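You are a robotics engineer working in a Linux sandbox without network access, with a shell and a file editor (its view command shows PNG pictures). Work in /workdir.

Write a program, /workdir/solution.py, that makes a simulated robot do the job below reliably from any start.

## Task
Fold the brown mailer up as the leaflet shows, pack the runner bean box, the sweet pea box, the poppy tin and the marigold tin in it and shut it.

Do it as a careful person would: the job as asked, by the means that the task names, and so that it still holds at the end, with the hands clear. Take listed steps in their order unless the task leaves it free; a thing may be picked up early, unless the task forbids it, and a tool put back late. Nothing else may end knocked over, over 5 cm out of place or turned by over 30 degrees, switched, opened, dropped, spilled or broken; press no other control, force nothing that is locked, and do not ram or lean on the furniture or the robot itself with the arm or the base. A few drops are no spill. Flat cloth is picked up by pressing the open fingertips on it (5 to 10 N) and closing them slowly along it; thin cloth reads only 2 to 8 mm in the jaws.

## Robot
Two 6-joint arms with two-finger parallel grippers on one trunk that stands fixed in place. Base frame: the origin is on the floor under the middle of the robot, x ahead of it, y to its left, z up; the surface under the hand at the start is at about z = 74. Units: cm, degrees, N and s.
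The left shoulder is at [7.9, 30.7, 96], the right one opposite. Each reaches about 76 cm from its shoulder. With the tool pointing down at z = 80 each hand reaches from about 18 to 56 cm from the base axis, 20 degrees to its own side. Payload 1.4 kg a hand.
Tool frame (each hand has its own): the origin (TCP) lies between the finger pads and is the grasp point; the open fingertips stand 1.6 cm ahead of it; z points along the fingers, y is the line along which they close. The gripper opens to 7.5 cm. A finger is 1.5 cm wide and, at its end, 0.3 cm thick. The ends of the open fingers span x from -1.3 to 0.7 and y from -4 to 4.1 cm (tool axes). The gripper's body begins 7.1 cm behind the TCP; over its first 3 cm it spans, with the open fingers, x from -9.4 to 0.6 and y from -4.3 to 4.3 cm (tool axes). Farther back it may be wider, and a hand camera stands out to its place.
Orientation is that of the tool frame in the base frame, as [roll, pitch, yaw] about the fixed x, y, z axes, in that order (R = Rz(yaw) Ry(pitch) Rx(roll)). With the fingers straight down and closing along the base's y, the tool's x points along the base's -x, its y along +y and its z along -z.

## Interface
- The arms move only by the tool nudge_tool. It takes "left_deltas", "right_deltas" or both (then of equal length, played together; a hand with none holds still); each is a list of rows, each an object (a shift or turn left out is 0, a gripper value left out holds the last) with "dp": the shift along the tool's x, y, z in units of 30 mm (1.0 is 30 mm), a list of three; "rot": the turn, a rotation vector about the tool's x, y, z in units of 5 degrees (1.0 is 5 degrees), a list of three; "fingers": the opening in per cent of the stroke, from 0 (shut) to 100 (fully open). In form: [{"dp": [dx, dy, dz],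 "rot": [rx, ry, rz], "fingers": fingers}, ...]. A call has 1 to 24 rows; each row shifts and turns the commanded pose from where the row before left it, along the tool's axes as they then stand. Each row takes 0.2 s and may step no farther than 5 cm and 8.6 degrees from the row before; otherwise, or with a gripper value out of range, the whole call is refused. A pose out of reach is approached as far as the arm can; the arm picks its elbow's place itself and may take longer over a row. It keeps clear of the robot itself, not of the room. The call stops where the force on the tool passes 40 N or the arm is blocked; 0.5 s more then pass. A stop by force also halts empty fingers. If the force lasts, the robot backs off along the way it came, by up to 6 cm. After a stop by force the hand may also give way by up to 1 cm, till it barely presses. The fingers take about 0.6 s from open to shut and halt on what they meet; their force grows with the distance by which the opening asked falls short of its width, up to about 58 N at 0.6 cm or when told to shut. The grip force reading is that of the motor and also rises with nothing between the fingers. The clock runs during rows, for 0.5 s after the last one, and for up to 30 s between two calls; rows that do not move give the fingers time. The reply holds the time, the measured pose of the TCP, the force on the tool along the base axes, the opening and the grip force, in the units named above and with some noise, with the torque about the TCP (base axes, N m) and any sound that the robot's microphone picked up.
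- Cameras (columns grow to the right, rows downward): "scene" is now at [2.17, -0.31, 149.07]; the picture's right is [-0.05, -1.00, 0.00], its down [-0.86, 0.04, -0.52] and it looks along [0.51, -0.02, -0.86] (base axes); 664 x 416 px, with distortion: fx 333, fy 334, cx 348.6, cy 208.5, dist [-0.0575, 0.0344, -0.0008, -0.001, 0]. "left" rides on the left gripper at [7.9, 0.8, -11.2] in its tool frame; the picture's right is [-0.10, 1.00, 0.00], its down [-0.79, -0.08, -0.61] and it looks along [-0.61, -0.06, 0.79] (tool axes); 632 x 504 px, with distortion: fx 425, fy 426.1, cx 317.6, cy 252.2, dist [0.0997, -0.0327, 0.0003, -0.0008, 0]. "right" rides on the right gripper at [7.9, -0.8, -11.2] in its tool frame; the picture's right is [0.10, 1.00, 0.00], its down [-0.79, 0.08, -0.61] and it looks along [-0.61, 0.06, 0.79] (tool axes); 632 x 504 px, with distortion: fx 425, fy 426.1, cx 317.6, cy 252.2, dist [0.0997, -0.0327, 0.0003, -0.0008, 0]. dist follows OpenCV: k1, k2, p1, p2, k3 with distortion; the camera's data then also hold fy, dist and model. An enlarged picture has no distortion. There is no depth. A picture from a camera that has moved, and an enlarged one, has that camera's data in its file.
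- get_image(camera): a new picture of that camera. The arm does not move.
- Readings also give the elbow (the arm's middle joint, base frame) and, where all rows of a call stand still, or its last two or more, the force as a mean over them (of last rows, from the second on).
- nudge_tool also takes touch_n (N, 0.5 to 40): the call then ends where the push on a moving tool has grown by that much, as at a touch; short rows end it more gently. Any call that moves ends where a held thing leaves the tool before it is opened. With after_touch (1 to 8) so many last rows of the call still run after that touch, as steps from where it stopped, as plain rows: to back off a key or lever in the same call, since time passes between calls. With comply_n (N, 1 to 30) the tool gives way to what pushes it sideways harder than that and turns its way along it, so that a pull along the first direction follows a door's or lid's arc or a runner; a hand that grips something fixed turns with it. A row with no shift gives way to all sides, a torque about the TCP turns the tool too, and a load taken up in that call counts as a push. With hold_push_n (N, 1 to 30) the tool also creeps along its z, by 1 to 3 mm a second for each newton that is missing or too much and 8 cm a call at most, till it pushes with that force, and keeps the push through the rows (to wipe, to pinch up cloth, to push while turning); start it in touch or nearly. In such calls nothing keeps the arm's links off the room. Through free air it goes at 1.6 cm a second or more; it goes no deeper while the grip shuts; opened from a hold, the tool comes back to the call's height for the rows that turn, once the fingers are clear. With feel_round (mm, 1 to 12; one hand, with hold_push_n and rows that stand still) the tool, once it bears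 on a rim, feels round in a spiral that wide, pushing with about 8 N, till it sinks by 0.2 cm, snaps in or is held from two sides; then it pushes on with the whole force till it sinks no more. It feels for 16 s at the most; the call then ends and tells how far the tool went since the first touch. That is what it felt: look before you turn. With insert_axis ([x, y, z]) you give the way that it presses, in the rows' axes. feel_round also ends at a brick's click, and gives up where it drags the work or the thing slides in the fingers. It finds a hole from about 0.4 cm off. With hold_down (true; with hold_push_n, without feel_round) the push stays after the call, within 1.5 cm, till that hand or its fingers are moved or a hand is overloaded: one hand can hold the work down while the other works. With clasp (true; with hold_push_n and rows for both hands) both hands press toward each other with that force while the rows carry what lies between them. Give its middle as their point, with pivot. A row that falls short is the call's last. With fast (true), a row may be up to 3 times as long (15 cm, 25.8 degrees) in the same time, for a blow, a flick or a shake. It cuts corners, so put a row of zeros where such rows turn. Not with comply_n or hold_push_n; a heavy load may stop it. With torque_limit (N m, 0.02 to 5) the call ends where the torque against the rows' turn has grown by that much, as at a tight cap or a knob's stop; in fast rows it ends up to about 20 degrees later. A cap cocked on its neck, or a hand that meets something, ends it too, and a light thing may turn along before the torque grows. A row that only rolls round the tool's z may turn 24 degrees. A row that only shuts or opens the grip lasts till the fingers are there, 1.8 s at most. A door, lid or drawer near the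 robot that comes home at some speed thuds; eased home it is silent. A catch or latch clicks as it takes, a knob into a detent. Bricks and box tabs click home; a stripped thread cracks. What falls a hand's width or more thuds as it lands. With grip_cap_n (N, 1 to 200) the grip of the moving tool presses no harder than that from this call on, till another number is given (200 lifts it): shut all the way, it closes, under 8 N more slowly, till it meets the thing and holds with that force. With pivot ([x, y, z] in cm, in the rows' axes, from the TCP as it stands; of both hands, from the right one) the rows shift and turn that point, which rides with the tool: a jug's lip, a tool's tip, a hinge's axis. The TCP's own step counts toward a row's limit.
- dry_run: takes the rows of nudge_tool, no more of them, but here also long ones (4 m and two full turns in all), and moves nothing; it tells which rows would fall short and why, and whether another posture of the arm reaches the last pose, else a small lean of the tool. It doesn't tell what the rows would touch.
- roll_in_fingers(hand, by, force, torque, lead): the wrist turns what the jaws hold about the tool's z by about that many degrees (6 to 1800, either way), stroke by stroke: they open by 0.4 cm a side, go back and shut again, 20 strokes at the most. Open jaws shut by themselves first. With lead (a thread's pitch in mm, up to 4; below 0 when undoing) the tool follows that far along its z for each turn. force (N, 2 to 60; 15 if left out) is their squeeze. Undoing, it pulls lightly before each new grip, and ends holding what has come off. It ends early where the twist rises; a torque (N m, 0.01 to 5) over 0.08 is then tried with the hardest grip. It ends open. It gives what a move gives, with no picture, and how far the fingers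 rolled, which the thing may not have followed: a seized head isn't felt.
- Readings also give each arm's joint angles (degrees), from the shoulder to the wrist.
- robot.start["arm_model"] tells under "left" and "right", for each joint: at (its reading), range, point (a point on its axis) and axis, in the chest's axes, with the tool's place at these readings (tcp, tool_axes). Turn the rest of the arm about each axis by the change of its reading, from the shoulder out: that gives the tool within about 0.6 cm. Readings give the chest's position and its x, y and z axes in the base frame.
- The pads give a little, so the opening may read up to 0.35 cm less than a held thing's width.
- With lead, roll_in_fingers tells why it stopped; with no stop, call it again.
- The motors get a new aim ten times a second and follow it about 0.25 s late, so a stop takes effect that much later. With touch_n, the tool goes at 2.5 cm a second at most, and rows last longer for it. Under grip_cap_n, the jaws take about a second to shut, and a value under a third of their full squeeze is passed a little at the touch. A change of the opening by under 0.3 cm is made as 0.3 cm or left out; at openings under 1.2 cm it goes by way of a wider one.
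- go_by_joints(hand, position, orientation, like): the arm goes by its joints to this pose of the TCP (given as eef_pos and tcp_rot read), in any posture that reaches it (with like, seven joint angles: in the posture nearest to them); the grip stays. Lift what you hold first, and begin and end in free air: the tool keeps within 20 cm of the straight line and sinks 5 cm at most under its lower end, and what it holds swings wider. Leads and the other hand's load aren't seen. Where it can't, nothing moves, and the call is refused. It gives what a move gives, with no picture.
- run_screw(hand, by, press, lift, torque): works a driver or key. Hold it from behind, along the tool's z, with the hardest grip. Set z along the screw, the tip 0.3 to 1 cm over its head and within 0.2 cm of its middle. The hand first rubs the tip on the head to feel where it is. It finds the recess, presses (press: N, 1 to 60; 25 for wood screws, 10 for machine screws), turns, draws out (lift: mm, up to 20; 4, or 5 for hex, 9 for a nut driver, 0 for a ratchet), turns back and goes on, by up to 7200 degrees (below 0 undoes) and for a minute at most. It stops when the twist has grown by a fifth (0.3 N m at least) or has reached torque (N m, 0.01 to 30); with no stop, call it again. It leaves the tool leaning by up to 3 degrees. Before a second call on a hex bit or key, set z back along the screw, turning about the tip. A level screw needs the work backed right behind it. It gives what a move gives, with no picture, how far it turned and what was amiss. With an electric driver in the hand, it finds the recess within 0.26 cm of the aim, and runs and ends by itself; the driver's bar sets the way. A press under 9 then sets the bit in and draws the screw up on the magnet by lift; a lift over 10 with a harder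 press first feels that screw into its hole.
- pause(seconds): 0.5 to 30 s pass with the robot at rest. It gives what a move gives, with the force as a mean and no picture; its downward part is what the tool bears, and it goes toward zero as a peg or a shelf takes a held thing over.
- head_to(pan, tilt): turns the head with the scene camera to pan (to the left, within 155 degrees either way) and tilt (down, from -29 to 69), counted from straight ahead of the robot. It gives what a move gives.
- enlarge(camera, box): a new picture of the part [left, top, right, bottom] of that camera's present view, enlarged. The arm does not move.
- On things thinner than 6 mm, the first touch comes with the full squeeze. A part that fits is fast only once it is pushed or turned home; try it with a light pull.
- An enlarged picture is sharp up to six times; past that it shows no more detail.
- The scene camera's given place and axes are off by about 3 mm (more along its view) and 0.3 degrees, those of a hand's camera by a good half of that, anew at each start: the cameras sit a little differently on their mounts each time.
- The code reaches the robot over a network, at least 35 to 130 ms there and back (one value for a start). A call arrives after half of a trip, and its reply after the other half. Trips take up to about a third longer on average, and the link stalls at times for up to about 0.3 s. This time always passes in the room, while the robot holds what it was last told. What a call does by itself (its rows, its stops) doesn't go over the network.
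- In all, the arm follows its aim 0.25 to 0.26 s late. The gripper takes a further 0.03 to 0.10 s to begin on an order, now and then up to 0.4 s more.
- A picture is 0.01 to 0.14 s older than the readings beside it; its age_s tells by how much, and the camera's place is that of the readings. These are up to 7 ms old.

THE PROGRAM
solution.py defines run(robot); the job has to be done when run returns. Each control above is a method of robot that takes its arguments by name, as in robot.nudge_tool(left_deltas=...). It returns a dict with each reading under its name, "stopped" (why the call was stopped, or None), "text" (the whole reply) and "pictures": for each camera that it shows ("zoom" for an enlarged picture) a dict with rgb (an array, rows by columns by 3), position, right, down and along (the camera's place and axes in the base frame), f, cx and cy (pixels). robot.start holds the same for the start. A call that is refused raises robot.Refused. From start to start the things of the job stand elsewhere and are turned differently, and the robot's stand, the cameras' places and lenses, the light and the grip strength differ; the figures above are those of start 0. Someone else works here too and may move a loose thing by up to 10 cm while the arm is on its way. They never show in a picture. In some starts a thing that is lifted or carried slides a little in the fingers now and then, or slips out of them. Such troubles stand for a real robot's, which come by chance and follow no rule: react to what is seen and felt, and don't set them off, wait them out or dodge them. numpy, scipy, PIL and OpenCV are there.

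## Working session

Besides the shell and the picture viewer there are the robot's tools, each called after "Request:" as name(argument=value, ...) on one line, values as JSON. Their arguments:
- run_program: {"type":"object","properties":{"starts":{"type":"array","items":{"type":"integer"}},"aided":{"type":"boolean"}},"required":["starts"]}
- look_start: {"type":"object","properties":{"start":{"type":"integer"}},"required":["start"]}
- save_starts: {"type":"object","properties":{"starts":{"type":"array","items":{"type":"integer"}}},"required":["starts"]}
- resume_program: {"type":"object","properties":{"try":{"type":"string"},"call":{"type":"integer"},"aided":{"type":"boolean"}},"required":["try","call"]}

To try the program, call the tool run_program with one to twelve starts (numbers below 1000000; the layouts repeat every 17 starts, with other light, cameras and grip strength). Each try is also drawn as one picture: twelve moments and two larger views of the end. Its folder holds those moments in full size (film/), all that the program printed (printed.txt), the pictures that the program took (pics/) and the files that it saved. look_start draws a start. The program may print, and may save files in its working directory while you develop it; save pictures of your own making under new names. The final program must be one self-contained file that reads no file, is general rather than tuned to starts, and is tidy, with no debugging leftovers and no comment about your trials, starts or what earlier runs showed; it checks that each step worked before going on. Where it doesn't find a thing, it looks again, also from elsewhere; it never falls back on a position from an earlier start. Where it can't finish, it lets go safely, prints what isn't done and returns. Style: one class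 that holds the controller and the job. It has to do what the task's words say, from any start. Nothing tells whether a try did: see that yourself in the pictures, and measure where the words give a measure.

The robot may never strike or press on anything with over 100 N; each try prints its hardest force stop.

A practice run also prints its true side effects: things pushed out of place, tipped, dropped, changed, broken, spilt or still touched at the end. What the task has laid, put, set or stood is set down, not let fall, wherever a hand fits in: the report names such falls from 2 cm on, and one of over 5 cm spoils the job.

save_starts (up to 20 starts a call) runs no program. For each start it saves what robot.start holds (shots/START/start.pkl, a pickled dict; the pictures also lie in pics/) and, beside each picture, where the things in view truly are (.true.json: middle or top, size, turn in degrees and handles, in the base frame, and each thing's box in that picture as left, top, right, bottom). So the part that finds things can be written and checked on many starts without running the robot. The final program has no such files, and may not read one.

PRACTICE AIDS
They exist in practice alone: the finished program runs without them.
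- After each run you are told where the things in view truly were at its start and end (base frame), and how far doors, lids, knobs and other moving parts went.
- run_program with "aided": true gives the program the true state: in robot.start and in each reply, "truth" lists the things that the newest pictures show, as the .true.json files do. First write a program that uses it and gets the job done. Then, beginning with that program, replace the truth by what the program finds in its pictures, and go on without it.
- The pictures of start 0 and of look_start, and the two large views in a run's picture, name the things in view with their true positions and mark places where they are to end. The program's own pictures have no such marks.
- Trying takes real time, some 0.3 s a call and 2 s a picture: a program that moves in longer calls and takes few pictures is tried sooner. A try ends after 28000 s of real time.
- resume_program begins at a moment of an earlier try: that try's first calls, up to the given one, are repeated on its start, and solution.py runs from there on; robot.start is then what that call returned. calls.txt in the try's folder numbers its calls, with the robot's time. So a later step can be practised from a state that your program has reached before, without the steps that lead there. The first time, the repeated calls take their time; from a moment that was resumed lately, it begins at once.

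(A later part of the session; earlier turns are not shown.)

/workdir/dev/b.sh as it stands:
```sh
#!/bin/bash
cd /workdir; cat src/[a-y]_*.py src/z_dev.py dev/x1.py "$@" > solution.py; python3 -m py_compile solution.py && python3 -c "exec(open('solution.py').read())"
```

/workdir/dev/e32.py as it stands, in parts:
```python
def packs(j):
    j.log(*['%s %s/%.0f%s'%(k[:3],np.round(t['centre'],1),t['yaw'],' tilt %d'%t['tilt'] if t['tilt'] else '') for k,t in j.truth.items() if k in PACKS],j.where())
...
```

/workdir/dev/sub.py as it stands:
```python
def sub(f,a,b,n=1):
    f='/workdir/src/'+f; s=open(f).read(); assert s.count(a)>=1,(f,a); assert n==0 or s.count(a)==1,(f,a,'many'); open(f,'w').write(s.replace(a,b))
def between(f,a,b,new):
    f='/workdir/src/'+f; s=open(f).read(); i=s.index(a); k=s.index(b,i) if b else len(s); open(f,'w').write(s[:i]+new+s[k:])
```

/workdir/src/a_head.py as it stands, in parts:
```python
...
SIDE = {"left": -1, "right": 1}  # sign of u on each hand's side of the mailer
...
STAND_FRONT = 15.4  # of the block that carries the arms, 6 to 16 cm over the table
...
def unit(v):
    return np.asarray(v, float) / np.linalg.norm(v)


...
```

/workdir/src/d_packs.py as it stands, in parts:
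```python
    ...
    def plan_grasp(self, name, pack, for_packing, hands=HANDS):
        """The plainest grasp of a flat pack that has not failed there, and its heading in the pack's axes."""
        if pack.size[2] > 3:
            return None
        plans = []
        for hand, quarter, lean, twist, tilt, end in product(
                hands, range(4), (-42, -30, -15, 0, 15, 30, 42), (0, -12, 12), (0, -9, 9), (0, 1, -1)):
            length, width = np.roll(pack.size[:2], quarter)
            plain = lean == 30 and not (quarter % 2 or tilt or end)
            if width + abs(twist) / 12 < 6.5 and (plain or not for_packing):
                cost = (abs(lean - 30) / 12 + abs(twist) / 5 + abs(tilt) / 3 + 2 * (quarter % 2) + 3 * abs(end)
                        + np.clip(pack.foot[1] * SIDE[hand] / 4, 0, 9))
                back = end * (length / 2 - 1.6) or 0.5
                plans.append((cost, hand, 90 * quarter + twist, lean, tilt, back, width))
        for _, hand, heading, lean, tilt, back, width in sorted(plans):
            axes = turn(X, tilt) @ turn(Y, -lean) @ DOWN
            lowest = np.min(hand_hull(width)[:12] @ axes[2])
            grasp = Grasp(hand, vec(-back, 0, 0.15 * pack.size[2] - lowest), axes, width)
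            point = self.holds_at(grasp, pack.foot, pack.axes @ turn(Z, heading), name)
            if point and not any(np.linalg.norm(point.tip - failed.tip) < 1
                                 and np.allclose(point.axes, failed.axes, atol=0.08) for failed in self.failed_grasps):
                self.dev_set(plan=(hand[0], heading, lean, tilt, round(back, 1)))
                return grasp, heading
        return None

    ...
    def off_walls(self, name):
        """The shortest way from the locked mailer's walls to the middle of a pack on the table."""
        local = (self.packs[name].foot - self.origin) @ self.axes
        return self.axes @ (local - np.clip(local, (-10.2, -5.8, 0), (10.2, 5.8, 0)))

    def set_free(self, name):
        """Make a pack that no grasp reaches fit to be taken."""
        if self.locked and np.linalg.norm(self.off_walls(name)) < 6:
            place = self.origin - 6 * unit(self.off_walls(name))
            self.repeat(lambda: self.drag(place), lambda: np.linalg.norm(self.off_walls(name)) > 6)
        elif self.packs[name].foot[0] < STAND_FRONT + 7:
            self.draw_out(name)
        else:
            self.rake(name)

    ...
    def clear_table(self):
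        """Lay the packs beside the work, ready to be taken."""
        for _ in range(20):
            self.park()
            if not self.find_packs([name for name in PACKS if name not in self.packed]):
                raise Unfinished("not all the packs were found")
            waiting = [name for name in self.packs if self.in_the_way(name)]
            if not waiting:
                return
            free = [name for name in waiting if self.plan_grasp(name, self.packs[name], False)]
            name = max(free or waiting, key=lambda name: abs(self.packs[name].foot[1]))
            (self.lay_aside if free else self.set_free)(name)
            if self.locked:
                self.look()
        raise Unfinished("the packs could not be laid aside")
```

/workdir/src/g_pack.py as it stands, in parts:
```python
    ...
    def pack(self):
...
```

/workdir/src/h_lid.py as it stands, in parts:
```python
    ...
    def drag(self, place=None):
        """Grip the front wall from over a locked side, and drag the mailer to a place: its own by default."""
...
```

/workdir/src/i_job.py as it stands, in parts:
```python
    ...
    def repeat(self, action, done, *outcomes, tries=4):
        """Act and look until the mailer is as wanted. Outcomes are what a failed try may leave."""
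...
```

```bash
cd /workdir && grep -v "^  " runs/153_start303/log.txt | cut -c1-170 | head -30; grep -A6 "STAGED" runs/151_start303/log.txt | cut -c1-150
```

```text
[642/271] take poppy tin ('r', 180, 30, 0, 0.5) [ 0.2 -0.1] 0
[648/273] gap 4.17 10.5 [0.  0.  0.1]
[658/277] set down True 4.17 [-0.1 -0.2 -0.1]
[668/282] LOOK11 47.2 9.7/-43 front:89 back:90 mis 0.102 | err 4.7 -2.5/67 
[668/283] LOOK12 45.2 14.5/-110 front:89 back:90 mis 0.000 | err 0.2 -0.2/0 
[668/284] STAGED [40.9, 1.0, 74.8] [45.5, 14.7, 74.1]
[668/290] stage poppy tin [41.  1.] [ 42.   -46.62]
[679/292] take poppy tin ('r', 0, 30, 0, 0.5) [-0.1  0.1] 0
[687/294] gap 1.33 6.3 [3.8 2.7 4.4]
[694/298] LOOK14 40.1 18.2/-107 front:89 back:90 lid:11 mis 0.000 | err 0.2 -0.5/-0 
[694/302] stage poppy tin [41.  1.] [30.   31.38]
[702/304] take poppy tin ('l', 0, 30, 0, 0.5) [0.3 0. ] -1
[708/306] gap 4.17 12.2 [-0.1 -0.1 -0. ]
[715/309] set down True 4.17 [-0.2 -0.1 -0.1]
[722/314] LOOK15 35.1 31.6/-138 front:89 back:90 lid:37 mis 0.338 | err 10.2 0.5/-8 lid:10
[722/315] LOOK16 41.9 38.7/-129 front:89 back:90 lid:11 mis 0.000 | err 0.4 -0.3/1 
[722/334] lookout ['runner bean box', 'sweet pea box']
[743/339] lookout ['runner bean box', 'sweet pea box']
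[752/343] lookout ['runner bean box', 'sweet pea box']
[760/347] lookout ['runner bean box', 'sweet pea box']
[768/351] lookout ['runner bean box', 'sweet pea box']
[772/355] lookout ['runner bean box', 'sweet pea box']
[777/359] lookout ['runner bean box', 'sweet pea box']
[784/363] lookout ['runner bean box', 'sweet pea box']
[791/367] lookout ['runner bean box', 'sweet pea box']
[801/371] lookout ['runner bean box', 'sweet pea box']
[811/375] lookout ['runner bean box', 'sweet pea box']
[815/379] lookout ['runner bean box', 'sweet pea box']
[819/383] lookout ['runner bean box', 'sweet pea box']
[826/387] lookout ['runner bean box', 'sweet pea box']
[667/284] STAGED [40.8, 0.9, 74.8] [45.2, 14.8, 74.1]
[667/290] stage poppy tin [41.  1.] [ 42.   -46.62]
[678/292] take poppy tin ('r', 0, 30, 0, 0.5) [-0.1  0.3] 0
[683/294] gap 6.23 12.5 [ 0.1 -0.1  0. ]
[693/298] set down True 6.23 [-0.1  0.2  0. ]
[700/303] LOOK14 44.9 14.6/-110 front:89 back:90 mis 0.000 | err 0.3 -0.2/-0 
[706/307] !! ['left hand out of reach, approached as far as the arm can: row 19 (row 19: joint 6 at its end (1 is at the shou']
```

```bash
cd /workdir && python3 - <<'E'
exec(open('/workdir/dev/sub.py').read())
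between('d_packs.py','    def set_free(self, name):','        elif self.packs[name].foot[0] < STAND_FRONT + 7:','''    def at_mailer(self, name):
        return bool(self.locked) and np.linalg.norm(self.off_walls(name)) < 6.5

    def set_free(self, name):
        """Make room to grasp a pack: drag the mailer off it, or it away from the stand or nearer."""
        if self.at_mailer(name):
            place = self.origin - 6 * unit(self.off_walls(name))
            self.repeat(lambda: self.drag(place), lambda: not self.at_mailer(name))
''')
sub('d_packs.py','''            free = [name for name in waiting if self.plan_grasp(name, self.packs[name], False)]
''','''            free = [name for name in waiting
                    if not self.at_mailer(name) and self.plan_grasp(name, self.packs[name], False)]
''')
sub('d_packs.py','''        plans = []
        for hand, quarter,''','''        plans, aside = [], pack.foot[1] - (self.origin[1] if self.locked else 0)
        for hand, quarter,''')
sub('d_packs.py','np.clip(pack.foot[1] * SIDE[hand] / 4, 0, 9)','np.clip(aside * SIDE[hand] / 4, 0, 9)')
E
dev/b.sh dev/e81.py; sed -n '/def off_walls/,/def in_the_way/p' src/d_packs.py
```

```text
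    def off_walls(self, name):
        """The shortest way from the locked mailer's walls to the middle of a pack on the table."""
        local = (self.packs[name].foot - self.origin) @ self.axes
        return self.axes @ (local - np.clip(local, (-10.2, -5.8, 0), (10.2, 5.8, 0)))

    def at_mailer(self, name):
        return bool(self.locked) and np.linalg.norm(self.off_walls(name)) < 6.5

    def set_free(self, name):
        """Make room to grasp a pack: drag the mailer off it, or it away from the stand or nearer."""
        if self.at_mailer(name):
            place = self.origin - 6 * unit(self.off_walls(name))
            self.repeat(lambda: self.drag(place), lambda: not self.at_mailer(name))
        elif self.packs[name].foot[0] < STAND_FRONT + 7:
            self.draw_out(name)
        else:
            self.rake(name)

    def in_the_way(self, name):
```

Request:
resume_program(try="119_start303", call=265, aided=true)

```text
start 303: the program ran to its end; ended at 1086 s after 193 calls; force stops 0; side effects: none; picture: runs/155_start303/film.png
truly, at the start (base frame, cm): brown mailer middle [41.6, -19.6, 74.1], turned 13.0 degrees; runner bean box middle [59.2, 8.7, 75.0], turned -46.0 degrees; brown mailer inside top [41.5, -19.2, 74.3], turned 13.0 degrees; sweet pea box middle [47.4, 26.3, 74.9], turned 68.0 degrees; poppy tin middle [43.5, -49.5, 74.8], turned 111.0 degrees; marigold tin middle [37.0, -38.8, 74.8], turned -14.0 degrees; brown mailer left front ear middle [31.5, -30.5, 74.1], turned to -0.0 degrees (shut 90.0, open 0.0); brown mailer left outer wall middle [28.9, -22.5, 74.1], turned to -0.0 degrees (shut 90.0, open 0.0); brown mailer left wall top middle [25.8, -23.2, 74.1], turned to -0.0 degrees (shut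 90.0, open 0.0); brown mailer left inner wall middle [22.7, -23.9, 74.1], turned to -0.0 degrees (shut 90.0, open 0.0); brown mailer left back ear middle [27.8, -14.1, 74.1], turned to 0.0 degrees (shut 90.0, open 0.0); brown mailer front wall middle [43.5, -27.9, 74.1], turned to 0.0 degrees (shut 90.0, open 0.0); brown mailer back wall middle [39.7, -11.3, 74.1], turned to -0.0 degrees (shut 90.0, open 0.0); brown mailer left lid wing middle [27.1, -5.4, 74.1], turned to 0.0 degrees (shut 90.0, open 0.0); brown mailer lid middle [37.9, -3.1, 74.1], turned to -0.0 degrees (shut 90.0, open 0.0); brown mailer right front ear middle [55.4, -25.2, 74.1], turned to -0.0 degrees (shut 90.0, open 0.0)
truly, at the end (base frame, cm): sweet pea box middle [41.6, -6.6, 75.2], turned 0.0 degrees; drain plate middle [39.0, 76.5, 74.9], turned -90.0 degrees; brown mailer right wall top middle [41.5, -13.3, 80.0], turned to 83.0 degrees (shut 90.0, open 0.0); brown mailer right outer wall middle [41.5, -13.7, 77.1], turned to 89.6 degrees (shut 90.0, open 0.0); brown mailer right inner wall middle [41.5, -13.0, 77.2], turned to 96.3 degrees (shut 90.0, open 0.0)
truly, parts that move: brown mailer left front ear turns from 90 (shut) to 0 (open) degrees: -0 at the start, -0 to 89.5 on the way, 89.5 at the end; brown mailer left outer wall turns from 90 (shut) to 0 (open) degrees: -0 at the start, -0 to 89.6 on the way, 89.5 at the end; brown mailer left wall top turns from 90 (shut) to 0 (open) degrees: -0 at the start, -0 to 83.3 on the way, 83.3 at the end; brown mailer left inner wall turns from 90 (shut) to 0 (open) degrees: -0 at the start, -0 to 95.9 on the way, 95.9 at the end; brown mailer left back ear turns from 90 (shut) to 0 (open) degrees: 0 at the start, 0 to 0 on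 the way, 0 at the end; brown mailer front wall turns from 90 (shut) to 0 (open) degrees: 0 at the start, 0 to 89.5 on the way, 89.2 at the end; brown mailer back wall turns from 90 (shut) to 0 (open) degrees: -0 at the start, -0 to 91.3 on the way, 91.1 at the end; brown mailer left lid wing turns from 90 (shut) to 0 (open) degrees: 0 at the start, -0.4 to 166.3 on the way, 99.6 at the end
```

Request:
resume_program(try="119_start1084", call=249, aided=true)

```text
start 1084: the program ran to its end; ended at 1027 s after 196 calls; force stops 0; side effects: none; picture: runs/156_start1084/film.png
truly, at the start (base frame, cm): brown mailer middle [27.0, 11.5, 74.1], turned -123.0 degrees; runner bean box middle [42.6, 44.3, 75.0], turned -136.0 degrees; brown mailer inside top [27.3, 11.3, 74.3], turned -123.0 degrees; sweet pea box middle [31.2, 42.4, 74.9], turned -174.0 degrees; poppy tin middle [41.3, -24.1, 74.8], turned -62.0 degrees; marigold tin middle [23.2, -31.4, 74.8], turned -159.0 degrees; brown mailer right back ear middle [27.4, -3.3, 74.1], turned to 0.0 degrees (shut 90.0, open 0.0); brown mailer right outer wall middle [19.9, 0.6, 74.1], turned to -0.0 degrees (shut 90.0, open 0.0); brown mailer right wall top middle [18.1, -2.1, 74.1], turned to 0.0 degrees (shut 90.0, open 0.0); brown mailer right lid wing middle [35.2, -7.1, 74.1], turned to 0.0 degrees (shut 90.0, open 0.0); brown mailer right inner wall middle [16.4, -4.8, 74.1], turned to 0.0 degrees (shut 90.0, open 0.0); brown mailer back wall middle [34.2, 6.8, 74.1], turned to -0.0 degrees (shut 90.0, open 0.0); brown mailer lid middle [41.2, 2.3, 74.1], turned to -0.0 degrees (shut 90.0, open 0.0); brown mailer left front ear middle [26.6, 26.4, 74.1], turned to -0.0 degrees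 (shut 90.0, open 0.0); brown mailer left outer wall middle [34.1, 22.4, 74.1], turned to -0.0 degrees (shut 90.0, open 0.0); brown mailer left wall top middle [35.8, 25.1, 74.1], turned to 0.0 degrees (shut 90.0, open 0.0)
truly, at the end (base frame, cm): sweet pea box middle [38.8, 1.4, 75.2], turned 179.0 degrees; brown mailer left wall top middle [38.3, 14.2, 80.0], turned to 82.3 degrees (shut 90.0, open 0.0); brown mailer left outer wall middle [38.3, 14.5, 77.1], turned to 89.6 degrees (shut 90.0, open 0.0); brown mailer left inner wall middle [38.3, 13.8, 77.2], turned to 97.0 degrees (shut 90.0, open 0.0)
truly, parts that move: brown mailer right back ear turns from 90 (shut) to 0 (open) degrees: 0 at the start, 0 to 0 on the way, 0 at the end; brown mailer right outer wall turns from 90 (shut) to 0 (open) degrees: -0 at the start, -0 to 89.6 on the way, 89.6 at the end; brown mailer right wall top turns from 90 (shut) to 0 (open) degrees: 0 at the start, 0 to 82.1 on the way, 82 at the end; brown mailer right lid wing turns from 90 (shut) to 0 (open) degrees: 0 at the start, 0 to 165.2 on the way, 98.9 at the end; brown mailer right inner wall turns from 90 (shut) to 0 (open) degrees: 0 at the start, 0 to 97.2 on the way, 97.2 at the end; brown mailer back wall turns from 90 (shut) to 0 (open) degrees: -0 at the start, -0 to 91.3 on the way, 91.1 at the end; brown mailer lid turns from 90 (shut) to 0 (open) degrees: -0 at the start, -6.9 to 91.3 on the way, 91.3 at the end; brown mailer left front ear turns from 90 (shut) to 0 (open) degrees: -0 at the start, -0 to 89.8 on the way, 89.6 at the end
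```

Request:
resume_program(try="136_start350", call=266, aided=true)

```text
start 350: the program ran to its end; ended at 1097 s after 188 calls; force stops 0; side effects: none; picture: runs/157_start350/film.png
truly, at the start (base frame, cm): brown mailer middle [45.4, 3.2, 74.1], turned 100.0 degrees; runner bean box middle [41.2, 34.9, 75.0], turned 108.0 degrees; brown mailer inside top [45.0, 3.1, 74.3], turned 100.0 degrees; sweet pea box middle [55.4, 42.5, 74.9], turned -108.0 degrees; poppy tin middle [33.5, -25.6, 74.8], turned -87.0 degrees; marigold tin middle [54.7, -25.0, 74.8], turned 164.0 degrees; brown mailer left lid wing middle [30.5, -10.6, 74.1], turned to 0.0 degrees (shut 90.0, open 0.0); brown mailer lid middle [28.7, 0.3, 74.1], turned to -0.0 degrees (shut 90.0, open 0.0); brown mailer tuck flap middle [20.8, -1.0, 74.1], turned to -0.0 degrees (shut 90.0, open 0.0); brown mailer left back ear middle [39.1, -10.3, 74.1], turned to 0.0 degrees (shut 90.0, open 0.0); brown mailer back wall middle [36.9, 1.7, 74.1], turned to -0.0 degrees (shut 90.0, open 0.0); brown mailer right lid wing middle [26.7, 11.2, 74.1], turned to 0.0 degrees (shut 90.0, open 0.0); brown mailer right back ear middle [35.0, 13.8, 74.1], turned to 0.0 degrees (shut 90.0, open 0.0); brown mailer right inner wall middle [42.1, 22.3, 74.1], turned to 0.0 degrees (shut 90.0, open 0.0); brown mailer left outer wall middle [47.6, -9.6, 74.1], turned to -0.0 degrees (shut 90.0, open 0.0); brown mailer right wall top middle [42.6, 19.2, 74.1], turned to 0.0 degrees (shut 90.0, open 0.0)
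truly, at the end (base frame, cm): sweet pea box middle [40.2, 0.6, 75.2], turned 176.0 degrees; brown mailer left wall top middle [40.4, 13.4, 80.0], turned to 83.3 degrees (shut 90.0, open 0.0); brown mailer left outer wall middle [40.4, 13.7, 77.1], turned to 89.6 degrees (shut 90.0, open 0.0); brown mailer left inner wall middle [40.3, 13.0, 77.2], turned to 96.0 degrees (shut 90.0, open 0.0)
truly, parts that move: brown mailer left lid wing turns from 90 (shut) to 0 (open) degrees: 0 at the start, 0 to 166.2 on the way, 97.5 at the end; brown mailer lid turns from 90 (shut) to 0 (open) degrees: -0 at the start, -6.7 to 91.3 on the way, 91.3 at the end; brown mailer tuck flap turns from 90 (shut) to 0 (open) degrees: -0 at the start, -0 to 116.5 on the way, 88.3 at the end; brown mailer left back ear turns from 90 (shut) to 0 (open) degrees: 0 at the start, 0 to 0 on the way, 0 at the end; brown mailer back wall turns from 90 (shut) to 0 (open) degrees: -0 at the start, -0 to 91.3 on the way, 91.1 at the end; brown mailer right lid wing turns from 90 (shut) to 0 (open) degrees: 0 at the start, 0 to 167 on the way, 98.3 at the end; brown mailer right back ear turns from 90 (shut) to 0 (open) degrees: 0 at the start, 0 to 0 on the way, 0 at the end; brown mailer right inner wall turns from 90 (shut) to 0 (open) degrees: 0 at the start, 0 to 96 on the way, 96 at the end
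```

```bash
cd /workdir; for r in runs/15[5-7]_*; do echo == $r; cat $r/printed.txt; grep -E "STAGED|stage|dragged|\] in |\] pressed|INTERR|!!|Unfin|Error" $r/log.txt | cut -c1-130; done
```

```text
== runs/155_start303
[668/284] STAGED [40.8, 0.9, 74.8] [45.2, 14.5, 74.1]
[686/295] dragged {} r(4.0 -5.4 4.5) F(2 -2 1) box -0.9 0.6 0.2/-0 tilt 1
[693/303] stage poppy tin [41.  1.] [ 42.   -46.62]
[739/325] dragged {} r(4.8 -5.4 4.7) F(-0 1 -0) box -0.0 0.6 0.4/-0 tilt 1
[778/344] in runner bean box area 8.9 u -3.4 true [-3.5  0.3  1.3] 0.0 0
[808/361] in sweet pea box area 12.4 u 2.7 true [3.  0.5 1.2] -1.0 0
[835/376] in poppy tin area 9.9 u 3.1 true [ 3.3 -0.   2.9] -179.0 0
[866/392] in marigold tin area 9.1 u -2.9 true [-3.1  0.   3.1] 2.0 0
[1067/452] pressed {rlw:100 l:91 tf:88 llw:100} l(0.8 -5.4 5.1) F(2 -1 18) box -0.1 0.2 0.1/-0
== runs/156_start1084
[604/266] STAGED [30.1, 6.2, 75.0] [40.6, 3.9, 74.1]
[616/277] dragged {} l(-4.5 -5.4 4.3) F(-0 -4 2) box 0.4 -0.3 0.2/-1 tilt 1
[624/285] stage runner bean box [31.  6.] [46.   47.12]
[662/306] dragged {} l(-4.6 -5.5 4.5) F(0 2 1) box -0.1 -0.0 0.5/0 tilt 3
[698/324] in runner bean box area 10.6 u -3.0 true [-3.8 -0.1  1.3] 178.0 0
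[730/342] in sweet pea box area 13.2 u 3.2 true [2.8 0.1 1.2] 178.0 0
[760/359] in poppy tin area 9.6 u 3.7 true [ 3.5 -0.6  2.9] 1.0 0
[792/375] in marigold tin area 9.0 u -2.4 true [-3.2 -0.3  3.1] 0.0 0
[981/423] dragged {llw:97} l(-4.7 -5.6 4.4) F(0 2 2) box -0.4 -0.1 0.2/1
[1008/439] pressed {llw:97 l:91 tf:88 rlw:99} l(0.6 -5.8 5.2) F(1 0 18) box -0.2 -0.9 0.1/-1
== runs/157_start350
[685/283] STAGED [39.5, -1.0, 74.9] [41.5, -15.9, 74.1]
[702/293] dragged {} l(-4.0 -5.7 4.4) F(-4 -4 2) box 0.7 -0.6 0.2/0
[708/301] stage sweet pea box [40. -1.] [52.   54.38]
[756/324] dragged {} l(-4.9 -5.4 4.6) F(2 1 1) box -0.0 -0.3 0.4/-1 tilt 1
[791/341] in runner bean box area 9.9 u -2.7 true [-3.5 -0.2  1.3] 179.0 0
[822/359] in sweet pea box area 11.8 u 3.0 true [ 2.9 -0.2  1.2] 177.0 0
[852/375] in poppy tin area 10.0 u 3.5 true [ 3.4 -0.4  2.9] -179.0 0
[883/392] in marigold tin area 9.2 u -2.4 true [-3.  -0.4  3.1] -178.0 0
[1078/448] pressed {llw:98 rlw:98 l:91 tf:88} l(0.8 -5.8 5.2) F(-0 -1 17) box -0.1 -0.8 0.1/-1
```

```bash
cd /workdir && python3 - <<'E'
exec(open('/workdir/dev/sub.py').read())
between('d_packs.py','    def off_walls(self, name):','            self.repeat(lambda: self.drag(place)','''    def at_mailer(self, name):
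        """Whether a pack lies too near the locked mailer for a hand to take it."""
        local = np.abs((self.packs[name].foot - self.origin) @ self.axes[:, :2])
        return bool(self.locked) and np.linalg.norm(np.maximum(local - (10.2, 5.8), 0)) < 6.5

    def set_free(self, name):
        """Make a pack graspable: drag the mailer off it, draw it out from the stand, or rake it nearer."""
        if self.at_mailer(name):
            place = self.origin + 6 * unit(self.origin - self.packs[name].foot)
''')
E
python3 dev/final.py && python3 -m py_compile solution.py && wc -l solution.py && diff bak/final_141.py solution.py | head -220; cp solution.py bak/final_158.py; rm -rf bak/src_158; cp -r src bak/src_158; grep -nE "truth|self\.log|dev_|open\(" solution.py; awk 'length>120' solution.py | wc -l
```

```text
unused globals/methods ['run']
unused attrs set() unknown attrs set()
2015 lines; long: []
2015 solution.py
393a394
>         self.lid_height = np.inf  # as felt while pressing it shut
1105c1106
<     def plan_grasp(self, name, pack, for_packing):
---
>     def plan_grasp(self, name, pack, for_packing, hands=HANDS):
1109c1110
<         plans = []
---
>         plans, aside = [], pack.foot[1] - (self.origin[1] if self.locked else 0)
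1111c1112
<                 HANDS, range(4), (-42, -30, -15, 0, 15, 30, 42), (0, -12, 12), (0, -9, 9), (0, 1, -1)):
---
>                 hands, range(4), (-42, -30, -15, 0, 15, 30, 42), (0, -12, 12), (0, -9, 9), (0, 1, -1)):
1116c1117
<                         + np.clip(pack.foot[1] * SIDE[hand] / 4, 0, 9))
---
>                         + np.clip(aside * SIDE[hand] / 4, 0, 9))
1205a1207,1221
>     def at_mailer(self, name):
>         """Whether a pack lies too near the locked mailer for a hand to take it."""
>         local = np.abs((self.packs[name].foot - self.origin) @ self.axes[:, :2])
>         return bool(self.locked) and np.linalg.norm(np.maximum(local - (10.2, 5.8), 0)) < 6.5
> 
>     def set_free(self, name):
>         """Make a pack graspable: drag the mailer off it, draw it out from the stand, or rake it nearer."""
>         if self.at_mailer(name):
>             place = self.origin + 6 * unit(self.origin - self.packs[name].foot)
>             self.repeat(lambda: self.drag(place), lambda: not self.at_mailer(name))
>         elif self.packs[name].foot[0] < STAND_FRONT + 7:
>             self.draw_out(name)
>         else:
>             self.rake(name)
> 
1211c1227
<         """Where, beside the work, this grasp can lay a pack so that it is easily taken again."""
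---
>         """Where, beside the work, this grasp can lay a pack so that it is easily taken again; None if nowhere."""
1215c1231
<         for x, aside in product(range(30, 62, 2), range(41, 52, 2)):
---
>         for x, aside in product(range(30, 62, 2), range(31 if self.locked else 41, 52, 2)):
1228c1244,1261
<         raise Unfinished(f"there is no room for the {name}")
---
>         return None
> 
>     def lay_aside(self, name):
>         """Carry a pack to a spare place, with a hand that has one on its side."""
>         for hands in (HANDS, HANDS[:1], HANDS[1:]):
>             plan = self.plan_grasp(name, self.packs[name], False, hands)
>             if plan and (place := self.spare_place(name, *plan)):
>                 break
>         else:
>             raise Unfinished(f"there is no room for the {name}")
>         (grasp, heading), (laid, point) = plan, place
>         hand, lift = grasp.hand, 3.2 * Z
>         if self.take(name, grasp, heading):
>             self.move({hand: [(self.aim[hand].tip + lift, None)]}, step=1.5, carrying=True)
>             self.set_down(grasp, self.way_to(hand, point.tip + lift, point.axes) + [point])
>             self.packs[name] = laid
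>         self.move({hand: [(None, None, 7.5)] * 2}, grip_cap_n=200)
>         self.draw_back(hand)
1239,1252c1272,1277
<             plans = {name: self.plan_grasp(name, self.packs[name], False) for name in waiting}
<             name = max(waiting, key=lambda n: (bool(plans[n]), abs(self.packs[n].foot[1])))
<             if not plans[name]:
<                 (self.draw_out if self.packs[name].foot[0] < STAND_FRONT + 7 else self.rake)(name)
<                 continue
<             grasp, heading = plans[name]
<             laid, point = self.spare_place(name, grasp, heading)
<             if self.take(name, grasp, heading):
<                 hand, lift = grasp.hand, 3.2 * Z
<                 self.move({hand: [(self.aim[hand].tip + lift, None)]}, step=1.5, carrying=True)
<                 self.set_down(grasp, self.way_to(hand, point.tip + lift, point.axes) + [point])
<                 self.packs[name] = laid
<             self.move({grasp.hand: [(None, None, 7.5)] * 2}, grip_cap_n=200)
<             self.draw_back(grasp.hand)
---
>             free = [name for name in waiting
>                     if not self.at_mailer(name) and self.plan_grasp(name, self.packs[name], False)]
>             name = max(free or waiting, key=lambda name: abs(self.packs[name].foot[1]))
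>             (self.lay_aside if free else self.set_free)(name)
>             if self.locked:
>                 self.look()
1701c1726
<             over = np.r_[point.tip[:2], TABLE + 8]
---
>             over = np.r_[point.tip[:2], TABLE + 10]
1720a1746
>                 self.repeat(self.drag, lambda: np.linalg.norm(self.origin - self.facing_place()) < 5)
1732,1734c1758,1760
<     def drag(self):
<         """Grip the front wall from over a locked side, and drag the mailer back to its place."""
<         hand, place = self.locked[-1], self.facing_place()
---
>     def drag(self, place=None):
>         """Grip the front wall from over a locked side, and drag the mailer to a place: its own by default."""
>         place = self.facing_place() if place is None else place
1736,1737d1761
<         self.hold_front(hand, 0)
<         tip, axes = self.aim[hand][:2]
1739c1763,1773
<         self.go({hand: [(beyond + swing @ (tip - self.origin), swing @ axes)]}, step=1, swing=3)
---
> 
>         def dragged(tip, axes):
>             return beyond + swing @ (tip - self.origin), swing @ axes
> 
>         def ease(hand):
>             grip = self.front_grip(hand)[:2]
>             return min(15, *(self.inverse(hand, tip - axes @ TIP, axes)[1] for tip, axes in (grip, dragged(*grip))))
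> 
>         hand = max(self.locked[::-1], key=ease)
>         self.hold_front(hand, 0)
>         self.go({hand: [dragged(*self.aim[hand][:2])]}, step=1, swing=3)
1778a1813,1815
>     def front_grip(self, hand):
>         return self.astride(hand, "front", 4.7, -9.7, {}, 55, 3)
> 
1781c1818
<         self.grip_card(hand, self.astride(hand, "front", 4.7, -9.7, {}, 55, 3), 5 * Z)
---
>         self.grip_card(hand, self.front_grip(hand), 5 * Z)
1868a1906
>         self.lid_height = self.tip("left")[0][2] - TABLE
1947a1986,1987
>         if self.lid_height > 5.8:
>             raise Unfinished("the lid does not go right down")
0
```

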